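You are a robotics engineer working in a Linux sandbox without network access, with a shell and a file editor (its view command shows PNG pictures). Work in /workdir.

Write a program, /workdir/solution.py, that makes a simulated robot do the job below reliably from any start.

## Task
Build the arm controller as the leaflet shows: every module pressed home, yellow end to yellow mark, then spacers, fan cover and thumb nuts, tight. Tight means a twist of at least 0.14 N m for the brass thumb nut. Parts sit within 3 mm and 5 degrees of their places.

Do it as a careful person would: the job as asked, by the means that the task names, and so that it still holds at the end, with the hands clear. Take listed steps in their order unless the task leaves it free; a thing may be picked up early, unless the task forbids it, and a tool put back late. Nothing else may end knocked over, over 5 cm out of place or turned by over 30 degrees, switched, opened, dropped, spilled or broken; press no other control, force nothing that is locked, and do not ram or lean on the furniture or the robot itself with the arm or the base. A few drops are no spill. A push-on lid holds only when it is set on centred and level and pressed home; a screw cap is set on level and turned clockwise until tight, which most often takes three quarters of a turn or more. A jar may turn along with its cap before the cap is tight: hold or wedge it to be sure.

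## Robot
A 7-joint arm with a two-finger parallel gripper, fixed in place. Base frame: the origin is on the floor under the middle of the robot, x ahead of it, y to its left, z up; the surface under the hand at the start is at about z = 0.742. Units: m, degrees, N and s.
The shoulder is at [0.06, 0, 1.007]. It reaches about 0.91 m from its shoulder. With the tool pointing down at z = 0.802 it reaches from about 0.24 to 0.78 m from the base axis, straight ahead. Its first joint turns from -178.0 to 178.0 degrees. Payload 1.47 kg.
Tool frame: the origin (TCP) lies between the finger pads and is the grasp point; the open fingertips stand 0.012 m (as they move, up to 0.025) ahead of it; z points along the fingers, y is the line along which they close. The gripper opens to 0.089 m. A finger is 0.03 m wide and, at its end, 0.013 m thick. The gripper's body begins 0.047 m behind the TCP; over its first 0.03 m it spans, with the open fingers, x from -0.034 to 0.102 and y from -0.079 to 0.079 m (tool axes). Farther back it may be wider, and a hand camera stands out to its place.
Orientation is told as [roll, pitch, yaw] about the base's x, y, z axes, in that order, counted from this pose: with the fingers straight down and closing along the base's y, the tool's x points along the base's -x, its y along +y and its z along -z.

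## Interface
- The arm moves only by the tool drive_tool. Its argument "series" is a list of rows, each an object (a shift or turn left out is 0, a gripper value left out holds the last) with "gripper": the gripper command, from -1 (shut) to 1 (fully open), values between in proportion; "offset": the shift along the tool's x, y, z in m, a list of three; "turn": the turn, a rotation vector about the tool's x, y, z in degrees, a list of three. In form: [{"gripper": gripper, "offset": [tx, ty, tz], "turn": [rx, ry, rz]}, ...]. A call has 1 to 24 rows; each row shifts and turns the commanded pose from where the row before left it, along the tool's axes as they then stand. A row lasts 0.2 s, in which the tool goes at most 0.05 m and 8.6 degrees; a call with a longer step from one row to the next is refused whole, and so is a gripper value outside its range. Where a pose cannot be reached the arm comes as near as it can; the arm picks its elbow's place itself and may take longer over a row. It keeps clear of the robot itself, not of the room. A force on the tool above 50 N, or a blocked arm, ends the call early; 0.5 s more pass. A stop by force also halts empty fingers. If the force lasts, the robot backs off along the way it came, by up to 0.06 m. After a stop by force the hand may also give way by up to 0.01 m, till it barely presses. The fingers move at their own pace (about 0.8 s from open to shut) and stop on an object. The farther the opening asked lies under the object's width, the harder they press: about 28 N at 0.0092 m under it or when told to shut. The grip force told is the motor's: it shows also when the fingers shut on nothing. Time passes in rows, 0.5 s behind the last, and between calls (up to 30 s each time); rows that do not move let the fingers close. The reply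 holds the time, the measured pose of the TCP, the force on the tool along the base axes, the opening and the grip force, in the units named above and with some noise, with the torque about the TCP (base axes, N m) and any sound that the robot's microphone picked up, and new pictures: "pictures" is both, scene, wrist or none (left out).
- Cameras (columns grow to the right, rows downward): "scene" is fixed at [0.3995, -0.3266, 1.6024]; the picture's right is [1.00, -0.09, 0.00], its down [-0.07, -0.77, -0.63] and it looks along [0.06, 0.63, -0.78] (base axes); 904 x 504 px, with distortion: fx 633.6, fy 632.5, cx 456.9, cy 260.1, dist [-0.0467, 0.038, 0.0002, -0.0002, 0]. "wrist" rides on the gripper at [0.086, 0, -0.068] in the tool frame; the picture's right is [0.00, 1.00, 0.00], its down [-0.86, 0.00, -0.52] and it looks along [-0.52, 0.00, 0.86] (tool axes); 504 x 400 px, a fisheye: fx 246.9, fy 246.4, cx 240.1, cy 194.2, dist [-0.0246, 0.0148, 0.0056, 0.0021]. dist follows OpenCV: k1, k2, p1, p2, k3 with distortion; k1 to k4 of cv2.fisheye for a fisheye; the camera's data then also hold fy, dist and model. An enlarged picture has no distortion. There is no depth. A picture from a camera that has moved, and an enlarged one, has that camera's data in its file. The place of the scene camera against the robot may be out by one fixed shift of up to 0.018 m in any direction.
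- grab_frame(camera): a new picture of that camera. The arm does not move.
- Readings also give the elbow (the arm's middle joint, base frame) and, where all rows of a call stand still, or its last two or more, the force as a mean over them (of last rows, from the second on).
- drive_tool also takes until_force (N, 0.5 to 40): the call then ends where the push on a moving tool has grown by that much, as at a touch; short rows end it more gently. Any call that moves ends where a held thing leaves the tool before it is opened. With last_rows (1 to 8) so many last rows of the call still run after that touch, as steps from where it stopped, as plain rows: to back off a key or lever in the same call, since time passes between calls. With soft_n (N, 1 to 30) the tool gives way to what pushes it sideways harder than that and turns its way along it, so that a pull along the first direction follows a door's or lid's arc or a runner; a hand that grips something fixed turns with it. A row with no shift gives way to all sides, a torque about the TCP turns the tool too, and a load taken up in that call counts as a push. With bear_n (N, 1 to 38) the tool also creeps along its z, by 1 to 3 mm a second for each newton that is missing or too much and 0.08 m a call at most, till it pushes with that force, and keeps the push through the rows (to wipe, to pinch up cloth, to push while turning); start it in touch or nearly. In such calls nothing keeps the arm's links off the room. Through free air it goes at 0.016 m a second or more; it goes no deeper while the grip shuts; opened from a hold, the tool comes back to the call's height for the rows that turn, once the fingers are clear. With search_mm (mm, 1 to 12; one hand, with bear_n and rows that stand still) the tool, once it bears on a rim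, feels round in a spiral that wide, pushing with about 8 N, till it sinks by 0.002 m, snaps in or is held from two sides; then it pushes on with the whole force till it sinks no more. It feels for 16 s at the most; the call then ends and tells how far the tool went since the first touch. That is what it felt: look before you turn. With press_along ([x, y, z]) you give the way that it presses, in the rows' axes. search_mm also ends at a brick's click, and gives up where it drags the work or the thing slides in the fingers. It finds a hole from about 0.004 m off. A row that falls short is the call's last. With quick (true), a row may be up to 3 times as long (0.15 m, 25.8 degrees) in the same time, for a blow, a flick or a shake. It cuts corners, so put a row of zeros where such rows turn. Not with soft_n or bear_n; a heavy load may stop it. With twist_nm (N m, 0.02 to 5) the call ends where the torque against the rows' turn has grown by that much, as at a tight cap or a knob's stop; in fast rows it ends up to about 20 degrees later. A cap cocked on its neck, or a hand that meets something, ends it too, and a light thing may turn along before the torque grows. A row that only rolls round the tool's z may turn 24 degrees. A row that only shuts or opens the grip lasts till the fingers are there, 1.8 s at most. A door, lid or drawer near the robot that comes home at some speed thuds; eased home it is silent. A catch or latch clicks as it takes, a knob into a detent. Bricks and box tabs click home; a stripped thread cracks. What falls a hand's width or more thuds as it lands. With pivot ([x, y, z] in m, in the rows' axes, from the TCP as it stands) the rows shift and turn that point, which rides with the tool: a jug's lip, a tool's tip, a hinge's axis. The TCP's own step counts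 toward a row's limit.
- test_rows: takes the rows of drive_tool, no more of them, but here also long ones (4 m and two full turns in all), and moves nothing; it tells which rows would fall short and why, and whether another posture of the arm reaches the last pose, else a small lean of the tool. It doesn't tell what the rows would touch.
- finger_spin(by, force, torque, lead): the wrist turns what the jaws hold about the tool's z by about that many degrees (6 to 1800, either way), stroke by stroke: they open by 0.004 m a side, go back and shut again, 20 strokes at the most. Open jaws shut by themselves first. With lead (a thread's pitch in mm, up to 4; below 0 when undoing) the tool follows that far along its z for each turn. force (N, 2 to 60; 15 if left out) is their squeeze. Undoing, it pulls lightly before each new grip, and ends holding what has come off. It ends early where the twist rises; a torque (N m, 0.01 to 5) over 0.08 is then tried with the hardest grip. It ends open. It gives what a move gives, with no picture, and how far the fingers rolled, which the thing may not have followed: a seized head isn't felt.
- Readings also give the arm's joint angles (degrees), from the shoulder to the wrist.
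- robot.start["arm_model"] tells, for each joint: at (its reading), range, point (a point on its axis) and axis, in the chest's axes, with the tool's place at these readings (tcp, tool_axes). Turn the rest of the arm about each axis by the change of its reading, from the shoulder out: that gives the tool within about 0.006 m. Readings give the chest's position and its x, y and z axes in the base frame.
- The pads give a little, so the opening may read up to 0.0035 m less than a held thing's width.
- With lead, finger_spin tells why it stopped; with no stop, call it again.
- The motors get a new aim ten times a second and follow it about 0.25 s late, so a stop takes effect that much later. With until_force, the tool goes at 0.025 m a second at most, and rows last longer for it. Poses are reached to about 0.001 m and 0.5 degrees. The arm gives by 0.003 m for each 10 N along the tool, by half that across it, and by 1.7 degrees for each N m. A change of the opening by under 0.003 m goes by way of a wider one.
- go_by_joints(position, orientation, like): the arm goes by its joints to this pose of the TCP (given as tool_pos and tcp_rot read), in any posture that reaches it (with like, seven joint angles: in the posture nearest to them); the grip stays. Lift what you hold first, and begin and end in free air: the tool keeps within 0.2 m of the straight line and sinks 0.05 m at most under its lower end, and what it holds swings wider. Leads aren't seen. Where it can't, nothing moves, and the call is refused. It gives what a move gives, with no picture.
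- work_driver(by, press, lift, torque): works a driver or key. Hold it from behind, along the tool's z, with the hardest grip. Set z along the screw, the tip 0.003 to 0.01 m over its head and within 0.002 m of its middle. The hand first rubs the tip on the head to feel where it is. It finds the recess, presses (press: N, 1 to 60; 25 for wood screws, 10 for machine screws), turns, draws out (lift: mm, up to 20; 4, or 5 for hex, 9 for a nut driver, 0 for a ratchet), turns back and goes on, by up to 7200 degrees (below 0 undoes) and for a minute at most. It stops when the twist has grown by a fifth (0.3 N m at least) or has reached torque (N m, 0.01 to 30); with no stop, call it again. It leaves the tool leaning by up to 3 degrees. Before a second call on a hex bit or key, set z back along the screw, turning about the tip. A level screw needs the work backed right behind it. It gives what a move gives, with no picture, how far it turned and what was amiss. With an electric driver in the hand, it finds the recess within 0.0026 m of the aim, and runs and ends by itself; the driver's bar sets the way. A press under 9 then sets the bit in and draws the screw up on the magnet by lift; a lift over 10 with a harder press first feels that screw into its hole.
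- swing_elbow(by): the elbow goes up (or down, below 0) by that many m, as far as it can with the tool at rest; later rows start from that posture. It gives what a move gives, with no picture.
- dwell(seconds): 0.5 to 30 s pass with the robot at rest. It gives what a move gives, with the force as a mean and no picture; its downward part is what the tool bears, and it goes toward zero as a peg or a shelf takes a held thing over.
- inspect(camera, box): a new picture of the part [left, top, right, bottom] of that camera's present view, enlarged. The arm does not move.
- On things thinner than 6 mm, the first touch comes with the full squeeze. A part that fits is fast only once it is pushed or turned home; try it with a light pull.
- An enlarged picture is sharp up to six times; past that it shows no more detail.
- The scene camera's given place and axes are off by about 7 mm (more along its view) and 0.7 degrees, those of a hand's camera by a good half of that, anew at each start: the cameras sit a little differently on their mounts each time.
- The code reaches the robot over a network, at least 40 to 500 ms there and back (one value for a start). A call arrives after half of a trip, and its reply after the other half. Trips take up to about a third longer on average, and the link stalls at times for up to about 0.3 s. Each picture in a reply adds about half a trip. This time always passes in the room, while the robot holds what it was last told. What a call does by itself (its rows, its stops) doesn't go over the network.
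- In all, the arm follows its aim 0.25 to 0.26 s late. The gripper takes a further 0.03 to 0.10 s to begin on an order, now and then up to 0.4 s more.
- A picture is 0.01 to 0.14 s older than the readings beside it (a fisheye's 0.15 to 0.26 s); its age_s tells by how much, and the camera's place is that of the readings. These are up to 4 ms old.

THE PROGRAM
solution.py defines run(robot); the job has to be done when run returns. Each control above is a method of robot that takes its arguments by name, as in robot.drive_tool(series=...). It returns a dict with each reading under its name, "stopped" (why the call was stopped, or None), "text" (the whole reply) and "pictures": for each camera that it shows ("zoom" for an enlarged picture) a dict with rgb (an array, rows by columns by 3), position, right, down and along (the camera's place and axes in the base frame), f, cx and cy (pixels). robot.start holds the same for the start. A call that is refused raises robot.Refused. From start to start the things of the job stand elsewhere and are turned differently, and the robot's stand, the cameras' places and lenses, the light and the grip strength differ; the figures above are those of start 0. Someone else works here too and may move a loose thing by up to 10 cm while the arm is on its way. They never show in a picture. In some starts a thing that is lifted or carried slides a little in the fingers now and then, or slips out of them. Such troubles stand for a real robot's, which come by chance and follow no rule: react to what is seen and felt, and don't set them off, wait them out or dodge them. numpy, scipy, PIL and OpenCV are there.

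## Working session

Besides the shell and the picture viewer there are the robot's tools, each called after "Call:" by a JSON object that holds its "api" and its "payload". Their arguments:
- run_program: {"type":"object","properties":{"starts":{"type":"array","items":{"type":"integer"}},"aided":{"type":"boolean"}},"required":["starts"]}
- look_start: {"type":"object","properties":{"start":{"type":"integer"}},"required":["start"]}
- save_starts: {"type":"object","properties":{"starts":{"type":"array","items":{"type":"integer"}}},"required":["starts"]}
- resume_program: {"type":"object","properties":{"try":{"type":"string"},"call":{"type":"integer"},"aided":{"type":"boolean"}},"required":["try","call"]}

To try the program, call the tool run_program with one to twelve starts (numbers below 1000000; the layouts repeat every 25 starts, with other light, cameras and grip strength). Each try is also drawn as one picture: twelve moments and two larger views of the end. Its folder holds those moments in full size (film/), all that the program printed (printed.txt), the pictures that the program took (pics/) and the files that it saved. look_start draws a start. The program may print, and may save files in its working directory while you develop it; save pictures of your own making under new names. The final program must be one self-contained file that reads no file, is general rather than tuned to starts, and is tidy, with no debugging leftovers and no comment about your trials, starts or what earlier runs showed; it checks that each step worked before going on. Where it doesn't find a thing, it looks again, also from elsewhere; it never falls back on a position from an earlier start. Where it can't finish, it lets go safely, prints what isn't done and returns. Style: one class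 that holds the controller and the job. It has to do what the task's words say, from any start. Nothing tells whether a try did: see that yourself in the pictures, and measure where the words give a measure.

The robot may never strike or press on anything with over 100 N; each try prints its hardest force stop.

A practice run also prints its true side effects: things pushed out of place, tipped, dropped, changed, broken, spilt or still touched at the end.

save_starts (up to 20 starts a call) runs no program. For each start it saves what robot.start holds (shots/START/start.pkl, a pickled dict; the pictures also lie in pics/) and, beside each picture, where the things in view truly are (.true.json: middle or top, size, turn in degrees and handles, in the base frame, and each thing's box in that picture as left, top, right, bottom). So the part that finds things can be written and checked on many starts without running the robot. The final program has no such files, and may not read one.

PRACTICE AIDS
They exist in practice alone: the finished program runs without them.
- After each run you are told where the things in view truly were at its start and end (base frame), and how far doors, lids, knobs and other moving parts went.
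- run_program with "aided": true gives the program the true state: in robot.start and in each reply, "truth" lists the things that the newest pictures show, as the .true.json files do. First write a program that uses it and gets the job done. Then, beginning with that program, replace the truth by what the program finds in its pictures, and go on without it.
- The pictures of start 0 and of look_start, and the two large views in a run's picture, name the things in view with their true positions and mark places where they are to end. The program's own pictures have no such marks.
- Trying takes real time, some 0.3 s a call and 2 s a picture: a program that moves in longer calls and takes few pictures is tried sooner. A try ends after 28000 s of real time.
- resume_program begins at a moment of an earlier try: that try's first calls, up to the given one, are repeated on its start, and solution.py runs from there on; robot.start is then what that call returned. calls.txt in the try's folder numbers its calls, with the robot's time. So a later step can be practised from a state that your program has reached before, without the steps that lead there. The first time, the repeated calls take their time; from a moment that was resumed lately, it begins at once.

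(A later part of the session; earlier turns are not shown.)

```bash
cd /workdir; cat dev/build.sh; wc -l dev/src/*.py; cat dev/src/a_head.py dev/src/b_things.py
```

```text
#!/bin/bash
cd /workdir/dev; cat src/*.py > main.py; wc -l main.py
  117 dev/src/a_head.py
  154 dev/src/b_things.py
  264 dev/src/c_robot.py
   82 dev/src/d_fit.py
  240 dev/src/e_find.py
  200 dev/src/f_bench.py
  191 dev/src/g_grasp.py
  145 dev/src/h_job.py
 1393 total
"""Builds the arm controller: modules, spacers, fan cover and thumb nuts.

Lengths are in mm and angles in degrees. A pose is a 4 x 4 matrix in the base frame.
"""
from itertools import product
from operator import attrgetter
from types import SimpleNamespace as Record

import cv2
import numpy as np
from numpy.linalg import inv, norm
from scipy import ndimage
from scipy.spatial.transform import Rotation

X, Y, Z = np.eye(3)


# ---------------------------------------------------------------- geometry

def shift(x=0.0, y=0.0, z=0.0):
    pose = np.eye(4)
    pose[:3, 3] = x, y, z
    return pose


def turn(axis, angle):
    pose = np.eye(4)
    pose[:3, :3] = cv2.Rodrigues(np.radians(angle) * np.asarray(axis, float))[0]
    return pose


def motion(step):
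    """The pose for a shift and a rotation vector, given as six numbers."""
    return shift(*step[:3]) @ turn(step[3:], 1)


def difference(start, end):
    """The shift and rotation vector from one pose to another, in the axes of the first."""
    between = inv(start) @ end
    return np.r_[between[:3, 3], Rotation.from_matrix(between[:3, :3]).as_rotvec(degrees=True)]


def apply(pose, points):
    return np.asarray(points, float) @ pose[:3, :3].T + pose[:3, 3]


def wrap(angle):
    return (angle + 180) % 360 - 180


def heading(vector):
    return np.degrees(np.arctan2(vector[1], vector[0]))


def hand(yaw, tilt=0.0):
    """Fingers down and camera toward yaw; a positive tilt raises the camera's side."""
    return turn(Z, yaw) @ turn(X, 180) @ turn(Y, tilt)


def fingertip(gap):
    """How far the fingertips stand ahead of the TCP at this opening."""
    return np.sqrt(55 ** 2 - (gap / 2 - 8.5) ** 2) - 29.7


def prism(outline, low, high, colour):
    """An upright convex solid: its corners and the planes that bound it."""
    sides = np.roll(outline, -1, 0) - outline
    normals = np.c_[sides[:, 1], -sides[:, 0]] / norm(sides, axis=1)[:, None]
    walls = np.c_[normals, np.zeros(len(outline)), -(normals * outline).sum(1)]
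    corners = np.array([np.c_[outline, np.full(len(outline), z)] for z in (low, high)])
    return Record(corners=corners, planes=np.r_[walls, [[0, 0, 1, -high], [0, 0, -1, low]]],
                  low=low, high=high, colour=colour, round=len(outline) > 4)


def block(x, y, length, width, low, high, colour=None, angle=0):
    square = np.array([[1, 1], [-1, 1], [-1, -1], [1, -1]]) * [length / 2, width / 2]
    return prism(square @ turn(Z, angle)[:2, :2].T + [x, y], low, high, colour)


def rod(x, y, diameter, low, high, colour=None):
    angles = np.radians(np.arange(0, 360, 15))
    return prism(np.c_[np.cos(angles), np.sin(angles)] * diameter / 2 + [x, y], low, high, colour)


def region(pose, low, high):
    """The six planes of a box that spans low to high in the given frame."""
    planes = np.r_[np.c_[np.eye(3), -np.array(high, float)], np.c_[-np.eye(3), low]]
    return planes @ inv(pose)


def skin(low, high, spacing):
    """Points on the surface of a box."""
    axes = [np.linspace(a, b, int(np.ceil((b - a) / spacing)) + 1) for a, b in zip(low, high)]
    points = np.array(list(product(*axes)))
    return points[((points == low) | (points == high)).any(1)]


def largest(mask):
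    """The largest connected patch of a mask, without specks and slits."""
    labels, _ = ndimage.label(ndimage.binary_closing(ndimage.binary_opening(mask)))
    return labels == 1 + np.bincount(labels.ravel(), minlength=2)[1:].argmax()


def middle(thing):
    return apply(thing.pose, thing.kind.middle)


def hidden(points, eye, bodies):
    """Which points are hidden from the eye by convex bodies, each given by its planes."""
    result = np.zeros(len(points), bool)
    for planes in bodies:
        start = points @ planes[:, :3].T + planes[:, 3] + 0.12
        slope = (eye - points) @ planes[:, :3].T + 1e-9
        crossing = -start / slope
        result |= np.where(slope > 0, crossing, 1).min(1) > np.where(slope < 0, crossing, 0).max(1)
    return result


# ---------------------------------------------------------------- the things of the job

# Hue and its spread, saturation and its spread, brightness against the mat and its spread.
COLOURS = {'red': (357, 14, 0.45, 0.18, 0.75, 0.40), 'orange': (20, 5, 0.55, 0.20, 1.15, 0.25),
           'yellow': (48, 6, 0.55, 0.17, 1.15, 0.22), 'brass': (50, 5, 0.35, 0.25, 1.30, 0.18),
           'green': (141, 8, 0.47, 0.09, 0.95, 0.20), 'teal': (181, 8, 0.48, 0.20, 0.80, 0.30),
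           'blue': (221, 3, 0.52, 0.19, 0.95, 0.25), 'purple': (262, 11, 0.50, 0.19, 0.72, 0.45),
           'metal': (210, 60, 0.04, 0.07, 1.15, 0.35), 'white': (210, 30, 0.04, 0.06, 1.05, 0.35),
           'black': (210, 30, 0.14, 0.14, 0.35, 0.60), 'side': (210, 35, 0.30, 0.22, 0.45, 0.45),
           'wood': (34, 4, 0.33, 0.10, 1.05, 0.30), 'laminate': (135, 14, 0.42, 0.2, 0.6, 0.3)}
# How often glare bleaches a colour.
GLOSS = {'red': 0.1, 'orange': 0.15, 'yellow': 0.15, 'brass': 0.3, 'teal': 0.05, 'blue': 0.1, 'purple': 0.05, 'black': 0.05}
MAT_HUE = 210
SLACK = 32
PIN_PITCH = 2.54


def edges(solids, spacing):
    """Points along the solids' edges, their directions, and the two faces beside a rod's side lines."""
    lines, plain = [], np.zeros((2, 4))
    for solid in solids:
        (bottom, top), walls = solid.corners, solid.planes[:-2]
        if solid.colour == 'pins':
            count = round(norm(top[1] - top[0]) / PIN_PITCH)
            pins = top.mean(0) + np.outer(np.arange(count) - (count - 1) / 2, X * PIN_PITCH)
            lines += [(pin * [1, 1, 0], pin, plain) for pin in pins]
        elif solid.colour is not None:
            for k in range(len(top)):
                lines.append((top[k - 1], top[k], plain))
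                if solid.high - solid.low > 0.5:
                    lines.append((bottom[k - 1], bottom[k], plain))
                    lines.append((bottom[k], top[k], walls[[k - 1, k]] * solid.round))
    samples = [(a + share * (b - a), (b - a) / norm(b - a), faces) for a, b, faces in lines
               for count in [max(1, int(norm(b - a) / spacing))] for share in (np.arange(count) + 0.5) / count]
    return [np.array(column) for column in zip(*samples)]


def toppling(shape, pose, axis):
    """For each whole degree of turn about a level axis: the height of the centre of mass, and the turn it topples to."""
    arms, turns = apply(pose, shape.corners) - apply(pose, shape.balance), np.arange(360)
    heights = -(np.outer(np.cos(np.radians(turns)), arms[:, 2])
                + np.outer(np.sin(np.radians(turns)), np.cross(axis, arms)[:, 2])).min(1)
    ends = (turns - 1 + np.argmin([np.roll(heights, 1), heights, np.roll(heights, -1)], 0)) % 360
    for _ in range(8):
        ends = ends[ends]
    return heights, ends


def grounded(shape, pose):
    """The shape turned as in the pose, with its middle over the origin and its lowest point at height 0."""
    return shift(*-apply(pose, shape.middle)[:2], -apply(pose, shape.corners)[:, 2].min()) @ pose


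def rests(shape):
    """The poses in which the shape can lie, upright first."""
    return [grounded(shape, turn(axis, angle)) for axis in ((X, Y) if shape.turns else (X,))
            for angle in np.unique(toppling(shape, np.eye(4), axis)[1])
            if (shape.turns == 1 or angle <= 180) and (axis is X or angle % 180) and (shape is not SPACER or angle < 180)]


def kind(name, solids, turns=1, spacing=1.3, boxes=None, warm=False, **more):
    """A kind of thing. It looks the same in so many turns about its z; 0 stands for a round thing.

    The flat patches of a warm kind are known to be redder than what lies round them.
    """
    corners = np.concatenate([solid.corners.reshape(-1, 3) for solid in solids])
    low, high = corners.min(0), corners.max(0)
    boxes = boxes or [(low, high)]
    volumes = [cv2.contourArea(solid.corners[0, :, :2].astype(np.float32)) * (solid.high - solid.low) for solid in solids]
    return Record(name=name, solids=solids, turns=turns, corners=corners, edges=edges(solids, spacing),
                  middle=(low + high) / 2, size=high - low, boxes=boxes, warm=warm,
                  balance=np.average([solid.corners.mean((0, 1)) for solid in solids], 0, volumes),
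                  colours={solid.colour for solid in solids if solid.colour in COLOURS},
                  skin=np.concatenate([skin(*box, max(high - low) / 8) for box in boxes]), **more)


def module(name, colour, length, breadth, pins, mark, fittings, **more):
    """A circuit board on two rows of pins, with its yellow end toward -x."""
    rows = [block(0, side * pins[1], pins[0], *row) for side in (-1, 1)
            for row in ((0.6, 0, 6, 'pins'), (2.5, 6, 8.5, 'black'))]
    return kind(name, rows + [block(0, 0, length, breadth, 8.5, 10.1, colour),
                              block(mark[0], 0, 2.85, mark[1], 10.1, 10.2, 'yellow')] + fittings, **more)


def driver(colour, sink):
    fins = [block(2, 2.35 * k, 13, 1.04, 13, 21.8, sink) for k in range(-2, 3)]
    return module(f'{colour} driver', colour, 21, 15.5, (20.3, 6.35), (-8.6, 10),
                  [block(2, 0, 13, 10.4, 10.1, 13, sink)] + fins, width=10.4, hold=(2, 11.4, 0))


RED, PURPLE = driver('red', 'metal'), driver('purple', 'purple')
POWER = module('teal power module', 'teal', 35.9, 20.4, (30.5, 8.93), (-16.1, 12.2),
               [block(0.9, 0, 11.7, 11.7, 10.1, 17, 'black'), rod(-9.8, 0, 6.9, 10.1, 18.9, 'metal'),
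                rod(12.5, 0, 6.9, 10.1, 18.9, 'metal')], width=35.9, hold=(0, 2.5, 90))
RADIO = module('black radio module', 'black', 28.8, 19, (22.9, 8.27), (-12.7, 12),
               [block(3, 0, 15.6, 13.8, 10.1, 13.5, 'metal')], width=28.8, hold=(0, 2.5, 90))
PROCESSOR = module('blue processor', 'blue', 42.8, 18, (38.1, 7.62), (-19.65, 12),
                   [block(16.9, 0, 8.6, 7.8, 10.1, 13.8, 'metal'), block(-2.9, 0, 8.2, 8.2, 10.1, 11.2, 'black', 45)],
                   width=42.8, hold=(0, 2.5, 90))
RELAY = kind('orange relay', [block(0, side * 6, 15, *row) for side in (-1, 1) for row in ((0.6, 0, 6, 'pins'), (2.5, 5.8, 6, 'black'))]
             + [block(0, 0, 18.8, 15.4, 6, 21.6, 'orange')], turns=2, width=15.4, hold=(0, 10, 0))
PLUG = kind('green plug', [block(0, 0, 17.2, 10, 0, 6.8, 'green'), block(0, 0, 20.7, 14.7, 6.8, 20.6, 'green')]
            + [rod(x, 0, 3.7, 20.6, 20.7, 'metal') for x in (-6, 0, 6)], turns=2, width=14.7, hold=(0, 10, 0))
SPACER = kind('spacer', [rod(0, 0, 14, 0, 32, 'white'), rod(0, 0, 7.5, 32, 32.05, 'white')],
              turns=0, width=14, hold=(0, 16, 0))
NUT = kind('thumb nut', [rod(0, 0, 12.8, 0, 3, 'brass'), rod(0, 0, 21.5, 3, 12, 'brass')]
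           + [rod(0, 0, 6.4, height, height + 0.05, 'brass') for height in (-0.05, 12)],
           turns=0, width=21.5, hold=(0, 2.5, 0))
STUDS = [(-88, 58), (88, 58), (88, -58), (-88, -58)]
COVER = kind('fan cover', [block(0, 0, 40, 40, 3, 23.3, 'black'), block(0, 0, 200, 140, 2.9, 3, 'clear')]
             + [rod(u, v, 9, 2.9, 3, 'clear') for u, v in STUDS], turns=2, spacing=2.5, width=40, hold=(0, 7, 0),
             boxes=[((-100, -70, 0), (100, 70, 3)), ((-20, -20, 3), (20, 20, 23))])
KINDS = [RED, PURPLE, POWER, RADIO, PROCESSOR, RELAY, PLUG, SPACER, COVER, NUT]

STUD_TOP = 41.5
COVER_TOP = 35.0
FORCE = False
BOARD_HEIGHT = 11.0
DRIVER_PLACES = [(RED, -51), (PURPLE, -17), (PURPLE, 17), (RED, 51)]
SOCKETS = [(u, 36, 21.65, 6.35) for _, u in DRIVER_PLACES] + [
    (-52, -3, 39.7, 7.62), (3, -3, 25.4, 8.27), (55, -3, 31.3, 8.93), (18, -43, 16.3, 6), (52, -43, 16.3, 6)]
MARKS = [(u - 13.3, 36) for _, u in DRIVER_PLACES] + [(-76.4, -3), (-14.25, -3), (34.4, -3)]
BOARD = kind('board', [block(0, 0, 222.3, 150.4, -7.0, -6.9, 'white'), block(0, 0, 195.5, 135.5, -0.1, 0, 'laminate')]
             + [block(u, 50.5, 20.3, 7.15, 0, 0.05, part.name.split()[0]) for part, u in DRIVER_PLACES]
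             + [block(u, v, 2.94, 14.2, 0, 0.05, 'yellow') for u, v in MARKS]
             + [block(u, v + side * row, length, 4.43, 0, 8, 'black') for u, v, length, row in SOCKETS for side in (-1, 1)]
             + [block(u, -43, 22.5, 14.7, 0, 8.3, 'green') for u in (-52, -18)]
             + [rod(u, v, 6, 0, STUD_TOP) for u, v in STUDS], spacing=3,
             boxes=[((-111, -75, -11), (111, 75, -7)), ((-98, -68, -7), (98, 68, 0)), ((-64, -51, 0), (-6, -35, 8))]
             + [((u - length / 2, v - row - 2.2, 0), (u + length / 2, v + row + 2.2, 8)) for u, v, length, row in SOCKETS]
             + [((u - 3, v - 3, 0), (u + 3, v + 3, STUD_TOP)) for u, v in STUDS])
MARKINGS = kind('board', [solid if solid.colour in ('white', 'red', 'yellow') else Record(**{**vars(solid), 'colour': None})
                          for solid in BOARD.solids], spacing=2, warm=True)
LEAFLET = kind('leaflet', [block(0, 148.5, 420, 297, 0, 0.1, 'white')], spacing=4, warm=True)

# The leaflet's steps in their order: each part and its place on the board.
PLACES = ([(shape, (u, 36, 2)) for shape, u in DRIVER_PLACES]
          + [(POWER, (55, -3, 2)), (RADIO, (3, -3, 2)), (PROCESSOR, (-52, -3, 2))]
          + [(RELAY, (u, -43, 2)) for u in (18, 52)] + [(PLUG, (u, -43, 2)) for u in (-52, -18)]
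          + [(SPACER, (u, v, 0)) for u, v in STUDS] + [(COVER, (0, 0, 32))] + [(NUT, (u, v, COVER_TOP)) for u, v in STUDS])
SOCKET_TOP = 8.3
CARRY_HEIGHT = 65.0
NUT_TWIST = 0.22
DOUBTFUL, SURE = 0.7, 0.82

TABLE = 742.0
FULL_GAP = 89.0
FINGER = np.r_[skin((-16, 0, -42), (16, 13, 0), 4), skin((-12, 0, -72), (12, 32, -40), 8)]
HAND = np.concatenate([skin(low, high, 14) for low, high in (
    ((-7, -87, -92), (7, 87, -44)), ((-29, -52, -85), (31, 52, -47)), ((-37, -52, -155), (37, 52, -85)),
    ((70, -14, -100), (110, 14, -60)), ((37, -8, -130), (80, 8, -95)), ((-58, -18, -121), (-33, 18, -83)),
    ((-38, -45, -300), (38, 45, -155)))])
```

```bash
cd /workdir; cat dev/src/c_robot.py dev/src/d_fit.py
```

```text
class Assembler:
    """The robot's controller and the job."""

    def __init__(self, robot):
        self.robot = robot
        start = robot.start
        model, chest = start['arm_model'], np.array(start['chest axes']).T
        origin = 1000 * np.array(start['chest position'])
        self.rest_joints, self.joint_range = np.array(model['at']), np.array(model['range'])
        self.joint_points = 1000 * np.array(model['point']) @ chest.T + origin
        self.joint_axes = np.array(model['axis']) @ chest.T
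        self.joint_axes /= norm(self.joint_axes, axis=1)[:, None]
        self.rest_tool = shift(*(1000 * chest @ model['tcp'] + origin))
        self.rest_tool[:3, :3] = Rotation.from_matrix(chest @ np.array(model['tool_axes']).T).as_matrix()
        self.shoulder = self.joint_points[1]
        self.read(start)
        self.aim = self.tool
        self.fisheye = self.view(start['pictures']['wrist'])
        self.mount = inv(self.tool) @ self.fisheye.camera
        self.table = TABLE
        self.board = None
        self.mat = None
        self.furniture = []
        self.tiles = []
        self.needed = [shape for shape, _ in PLACES]
        self.parts = []
        self.fitted = []
        self.upset = []
        self.held = None
        self.clicked = False
        self.dropped = False
        self.last_seen = None

    # ------------------------------------------------------------ readings and plain moves

    def read(self, reply):
        self.tool = shift(*(1000 * np.array(reply['tool_pos'])))
        self.tool[:3, :3] = Rotation.from_euler('xyz', reply['tcp_rot'], degrees=True).as_matrix()
        self.tool = self.tool @ hand(180)
        self.gap = 1000 * reply['finger_gap']
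        self.joints = np.array(reply['joint angles'])

    def call(self, name, **arguments):
        try:
            reply = getattr(self.robot, name)(**arguments)
        except self.robot.Refused as refusal:
            raise RuntimeError(f'{name} was refused: {refusal}') from None
        if 'tool_pos' in reply:
            self.read(reply)
        self.clicked = self.clicked or any(sound in reply['text'] for sound in ('snap', 'click'))
        return reply

    def follow(self, poses, step=45.0, pause=0, **options):
        """Drives through the poses in straight lines; gives the reason if it was stopped."""
        rows, route = [], [self.aim]
        for goal in poses:
            start, whole = route[-1], difference(route[-1], goal)
            count = int(max(norm(whole[:3]) / step, norm(whole[3:]) / 8)) + 1
            route += [start @ motion(whole * (k + 1) / count) for k in range(count)]
        for before, after in zip(route, route[1:]):
            row = difference(before, after)
            rows.append({'offset': (row[:3] / 1000).tolist(), 'turn': row[3:].tolist()})
        rows += [{}] * pause
        for first in range(0, len(rows), 24):
            reply = self.call('drive_tool', series=rows[first:first + 24], **options)
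            self.aim = route[min(first + 24, len(route) - 1)]
            if reply['stopped'] or 'out of reach' in reply['text']:
                self.aim = self.tool
                return reply['stopped'] or 'out of reach'
        return None

    def move(self, *poses, **options):
        stop = self.follow(poses, **options)
        if stop:
            raise RuntimeError(f'a move ended early: {stop}')

    def settle(self, goal, axes, tolerance):
        """Corrects, along these base axes, what the joints' friction leaves between the hand and its goal."""
        for _ in range(6):
            miss = (goal - self.tool)[:3, 3] * axes
            if norm(miss) < tolerance or self.follow([shift(*miss) @ self.aim], pause=1, until_force=5):
                return

    def grip(self, gap):
        self.call('drive_tool', series=[{'gripper': float(np.clip(gap / FULL_GAP * 2 - 1, -1, 1))}])

    def jump(self, joints, goal):
        """Goes to the pose by the joints."""
        angles = Rotation.from_matrix((goal @ inv(hand(180)))[:3, :3]).as_euler('xyz', degrees=True)
        reply = self.call('go_by_joints', position=(goal[:3, 3] / 1000).tolist(),
                          orientation=angles.tolist(), like=joints.tolist())
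        self.aim = self.tool if reply['stopped'] else goal
        if reply['stopped']:
            raise RuntimeError(f'a move ended early: {reply["stopped"]}')

    # ------------------------------------------------------------ reach and clearance

    def forward(self, joints):
        """The tool's pose at these joint angles, with a point and the axis of each joint."""
        pose, points, axes = np.eye(4), [], []
        for point, axis, angle in zip(self.joint_points, self.joint_axes, joints - self.rest_joints):
            points.append(apply(pose, point))
            axes.append(pose[:3, :3] @ axis)
            link = turn(axis, angle)
            link[:3, 3] = point - link[:3, :3] @ point
            pose = pose @ link
        return pose @ self.rest_tool, np.array(points), np.array(axes)

    def spare_reach(self, tool):
        """How far the wrist is from being too near the shoulder or too far from it."""
        shoulder = apply(inv(tool), self.shoulder)
        distance = np.hypot(norm(shoulder[:2]) - 76, shoulder[2] + 247)
        return min(distance - 172, 640 - distance)

    def posture(self, goal, near=None):
        """Joint angles, elbow up and well inside their range, that reach the pose, or None."""
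        if self.spare_reach(goal) < 0:
            return None
        if near is None:
            joints = np.array([heading(apply(goal, [0, 0, -290]) - self.shoulder), 25, 0, 105, 0, 50, 0])
            between = inv(self.forward(joints)[0]) @ goal
            joints[6] = heading([between[0, 0] + between[1, 1], between[1, 0] - between[0, 1]])
        else:
            joints = near.copy()
        ease = np.array([1, 1, 0.25, 1, 0.6, 1, 1])
        for _ in range(25):
            pose, points, axes = self.forward(joints)
            miss = difference(pose, goal)
            error = np.r_[pose[:3, :3] @ miss[:3], pose[:3, :3] @ miss[3:] * 5]
            if norm(error) < 0.3:
                spare = np.minimum(joints - self.joint_range[:, 0], self.joint_range[:, 1] - joints)
                return joints if (spare > [12, 12, 12, 5, 12, 12, 12]).all() and joints[3] > 35 else None
            slopes = np.r_[np.radians(np.cross(axes, pose[:3, 3] - points).T), 5 * axes.T] * ease
            change = ease * (slopes.T @ np.linalg.solve(slopes @ slopes.T + 0.01 * np.eye(6), error))
            joints += change / max(1, np.abs(change).max() / 25)
        return None

    def assembly(self):
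        """The planes of the board and of what is fitted to it."""
        things = [] if self.board is None else [Record(kind=BOARD, pose=self.board)] + self.fitted
        return [region(thing.pose, *box) for thing in things for box in thing.kind.boxes]

    def obstacles(self, without=None):
        """The planes of all that is known to stand about; the table comes last."""
        boxes = self.assembly() + [region(part.pose, *box) for part in self.parts for box in part.kind.boxes
                                   if part is not without and part.trust > DOUBTFUL]
        column = region(shift(*self.shoulder), (-90, -90, -400), (90, 90, 100))
        table = region(shift(z=self.table), (-2000, -2000, -500), (2000, 2000, 0))
        return np.array(boxes + self.furniture + [column, table])

    def clearance(self, tool, gap, obstacles, load=None):
        """The least distance from the hand, and the points it carries, to the obstacles."""
        finger = FINGER + [0, gap / 2, fingertip(gap)]
        points = [HAND, finger, finger * [1, -1, 1]] + ([] if load is None else [load])
        points = apply(tool, np.concatenate(points))
        low, high = points.min(0), points.max(0)
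        normals, offsets = obstacles[..., :3], obstacles[..., 3]
        least = (normals @ (low + high) / 2 - np.abs(normals) @ (high - low) / 2 + offsets).max(1)
        near = least < 30
        if not near.any():
            return 30.0
        return min(30.0, (normals[near] @ points.T + offsets[near][..., None]).max(1).min())

    def passable(self, start, end, obstacles, load, margin):
        """Whether the straight way between two postures keeps the margin from all obstacles."""
        for share in np.linspace(0, 1, int(np.abs(end - start).max() / 3) + 2)[1:]:
            tool = self.forward(start + share * (end - start))[0]
            if self.clearance(tool, self.gap, obstacles, load) < margin:
                return False
        return True

    def route(self, goal):
        """Postures that lead from here to the goal round the leaflet and over the work."""
        start, end = self.joints, self.posture(goal)
        if end is None:
            raise RuntimeError('a pose is out of reach')
        load = None if self.held is None else apply(self.held.grip, self.held.kind.skin)
        obstacles = self.obstacles()
        margin = min(12, *(self.clearance(pose, self.gap, obstacles, load) - 3 for pose in (self.tool, goal)))

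        def aside(joints, rise, inward):
            pose = self.forward(joints)[0]
            way = (self.shoulder - pose[:3, 3]) * [1, 1, 0]
            return self.posture(shift(*(way / norm(way) * inward + Z * rise)) @ pose, joints)

        detours = [(0, 0), (25, 0), (60, 0), (30, 60), (100, 60), (60, 130), (140, 130), (100, 220), (220, 100)]
        for detour in detours:
            halfway, first, last = (aside(joints, *detour) for joints in ((start + end) / 2, start, end))
            for stops in [[halfway], [first], [last], [first, last]] if any(detour) else [[]]:
                way = [start] + stops + [end]
                if all(stop is not None for stop in stops) and all(
                        self.passable(a, b, obstacles, load, margin) for a, b in zip(way, way[1:])):
                    return way
        raise RuntimeError('no free way was found')

    def travel(self, goal):
        """Takes the hand to a pose in free air, gently if it holds a part."""
        way = self.route(goal)
        if self.held is None:
            for joints in way[1:-1]:
                self.jump(joints, self.forward(joints)[0])
            self.jump(way[-1], goal)
            return
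        poses = [self.forward(a + share * (b - a))[0] for a, b in zip(way, way[1:])
                 for share in np.linspace(0, 1, int(np.abs(b - a).max() / 15) + 2)[1:]]
        self.move(*poses[:-1], goal, step=40)

    # ------------------------------------------------------------ pictures

    @staticmethod
    def view(picture):
        camera = shift(*(1000 * np.array(picture['position'])))
        axes = np.array([picture['right'], picture['down'], picture['along']]).T
        camera[:3, :3] = Rotation.from_matrix(axes).as_matrix()
        return Record(rgb=picture['rgb'], camera=camera, model=picture.get('model'), dist=picture.get('dist'),
                      focal=np.array([picture['f'], picture.get('fy', picture['f'])]),
                      centre=np.array([picture['cx'], picture['cy']]), tool=None, gap=None)

    @staticmethod
    def project(view, points, camera=None):
        """The pixels at which base-frame points appear."""
        local = apply(inv(view.camera if camera is None else camera), points)
        plane = local[..., :2] / np.maximum(local[..., 2:], 1e-3)
        if view.dist is not None:
            radius = np.maximum(norm(plane, axis=-1, keepdims=True), 1e-9)
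            if view.model == 'fisheye':
                angle = np.arctan(radius)
                plane = plane * angle / radius * np.polyval([*view.dist[::-1], 1], angle ** 2)
            else:
                plane = plane * np.polyval([view.dist[1], view.dist[0], 1], radius ** 2)
        return plane * view.focal + view.centre

    def look(self, point=None, span=None, settle=True):
        """A picture from the hand at rest: all it sees, or a patch that wide round a point."""
        if settle:
            self.call('dwell', seconds=0.5)
        camera = self.tool @ self.mount
        if point is None:
            picture = self.call('grab_frame', camera='wrist')['pictures']['wrist']
        else:
            half = max(42, self.fisheye.focal[0] * np.arctan(span / 2 / norm(point - camera[:3, 3])))
            pixel = self.project(self.fisheye, point, camera)
            box = np.clip([pixel - half, pixel + half], 0, self.fisheye.rgb.shape[1::-1])
            picture = self.call('inspect', camera='wrist', box=box.astype(int).ravel().tolist())['pictures']['zoom']
        view = self.view(picture)
        view.tool, view.gap, view.camera = self.tool, self.gap, camera
        return view

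    def facing(self, point, distance, yaw, tilt, off):
        """The pose whose camera sees the point at that distance, so many degrees off the tool's z."""
        sight = self.mount[:3, 3] + distance * turn(Y, -off)[:3, 2]
        return shift(*point) @ hand(yaw, tilt) @ shift(*-sight)

    def go_and_look(self, point, distance, span, yaws, tilts=(10, 25, 40, -10), off=12):
        """Looks at the point from the first free place that has a clear sight of it."""
        obstacles = self.obstacles()
        for tilt, yaw in product(tilts, yaws):
            pose = self.facing(point, distance, yaw, tilt, off)
            if (self.clearance(pose, self.gap, obstacles) > 15 and self.posture(pose) is not None
                    and not hidden(point[None], (pose @ self.mount)[:3, 3], self.furniture)[0]):
                self.travel(pose)
                return self.look(point, span)
        return None

    # ------------------------------------------------------------ fitting a shape to edges

    @staticmethod
    def fingers(view):
        """The fingers as bodies that may hide things in a picture from the hand."""
        if view.tool is None:
            return []
        inner, tip = view.gap / 2, fingertip(view.gap)
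        return [region(view.tool @ turn(Z, side), *box) for side in (0, 180)
                for box in (((-17, inner - 0.3, tip - 42), (17, inner + 14, tip + 1)),
                            ((-15, inner, tip - 75), (15, inner + 32, tip - 38)))]

    def find_edges(self, view, camera, shape, pose, reach):
        """For each visible edge point of the shape, the nearest edge in the picture and its weight."""
        points, directions, faces = shape.edges
        eye = apply(inv(pose), camera[:3, 3])
        seen = (faces @ np.r_[eye, 1]).prod(1) <= 0
        bodies = [solid.planes for solid in shape.solids if solid.colour != 'pins' and (solid.colour or solid.high > 6)]
        seen[seen] = ~hidden(points[seen], eye, bodies + [planes @ pose for planes in self.fingers(view)])
        pixels = self.project(view, apply(pose, points), camera)
        seen &= ((pixels > 6) & (pixels < np.array(view.rgb.shape[1::-1]) - 7)).all(1)
        points, pixels = points[seen], pixels[seen]
        along = self.project(view, apply(pose, points + directions[seen]), camera) - pixels
        along /= np.maximum(norm(along, axis=1, keepdims=True), 1e-9)
        across = along[:, ::-1] * [1, -1]
        if len(points) == 0:
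            return points, pixels, across, np.zeros(0)
        if not hasattr(view, 'tones'):
            view.tones = np.sqrt(view.rgb.astype(np.float32) / 255 + 0.02)
        offsets = np.arange(-reach - 2, reach + 2.01, 0.5)
        line = pixels[:, None] + offsets[:, None] * across[:, None]
        profile = np.mean([cv2.remap(view.tones, (line + k * along[:, None]).astype(np.float32), None,
                                     cv2.INTER_LINEAR, borderMode=cv2.BORDER_REPLICATE) for k in (-2, 0, 2)], 0)
        slope = 2 * ndimage.gaussian_filter1d(profile, 1.6, axis=1, order=1)
        slope = np.maximum(slope[..., 0] - slope[..., 2], 0) if shape.warm else norm(slope, axis=2)
        peaks = slope * (slope >= np.roll(slope, 1, 1)) * (slope > np.roll(slope, -1, 1)) * (abs(offsets) <= reach)
        best = (np.minimum(peaks, 0.04) * np.exp(-1.4 * (offsets / reach) ** 2)).argmax(1).clip(1, len(offsets) - 2)
        before, peak, after = (slope[np.arange(len(best)), best + k] for k in (-1, 0, 1))
        offset = offsets[best] + (0.25 * (before - after) / np.minimum(before - 2 * peak + after, -1e-9)).clip(-0.5, 0.5)
        weights = ((peaks[np.arange(len(best)), best] - 0.005) / 0.015).clip(0, 1)
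        return points, pixels + offset[:, None] * across, across, weights

    def fit(self, views, shape, pose, spread, reaches=(1.5, 1.0, 0.6, 0.4), frame=None):
        """Moves the shape until its edges meet those in the pictures.

        The spread tells how far it may shift and turn in the frame's axes; six more numbers free
        the camera's mount too. Gives the pose, the mount's correction and the share of edges met.
        """
        centre = apply(pose, shape.middle)
        frame = shift(*centre) if frame is None else frame
        local = inv(frame) @ pose
        scales = [view.focal[0] / norm(view.camera[:3, 3] - centre) for view in views]
        stiffness = np.diag(1 / np.array(spread, float) ** 2)
        state, quality = np.zeros(len(spread)), 0.0

        def placed(state):
            return frame @ motion(state[:6]) @ local, motion(state[6:]) if len(state) > 6 else np.eye(4)

        def misses(state, found):
            where, mount = placed(state)
            return np.concatenate([((self.project(view, apply(where, points), view.camera @ mount) - pixels) * across).sum(1)
                                   for view, (points, pixels, across, _) in zip(views, found)])

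        for reach in reaches:
            where, mount = placed(state)
            spans = [max(2.0, reach * scale) for scale in scales]
            found = [self.find_edges(view, view.camera @ mount, shape, where, span) for view, span in zip(views, spans)]
            weights = np.concatenate([entry[3] for entry in found])
            if len(weights) < 10:
                return pose, np.eye(4), 0.0
            spans = np.repeat(spans, [len(entry[3]) for entry in found])
            miss = misses(state, found)
            slopes = np.array([misses(state + 0.01 * unit, found) - miss for unit in np.eye(len(state))]).T / 0.01
            change = np.zeros(len(state))
            for softness in (1, 0.7, 0.5, 0.35, 0.3, 0.3):
                trust = weights / (1 + ((miss + slopes @ change) / (softness * spans)) ** 2) ** 2
                change = -np.linalg.solve(slopes.T @ (slopes * trust[:, None]) + stiffness,
                                          slopes.T @ (trust * miss) + stiffness @ state)
            state += change
            quality = np.mean(weights * (abs(miss + slopes @ change) < 0.55 * spans))
        return *placed(state), quality
```

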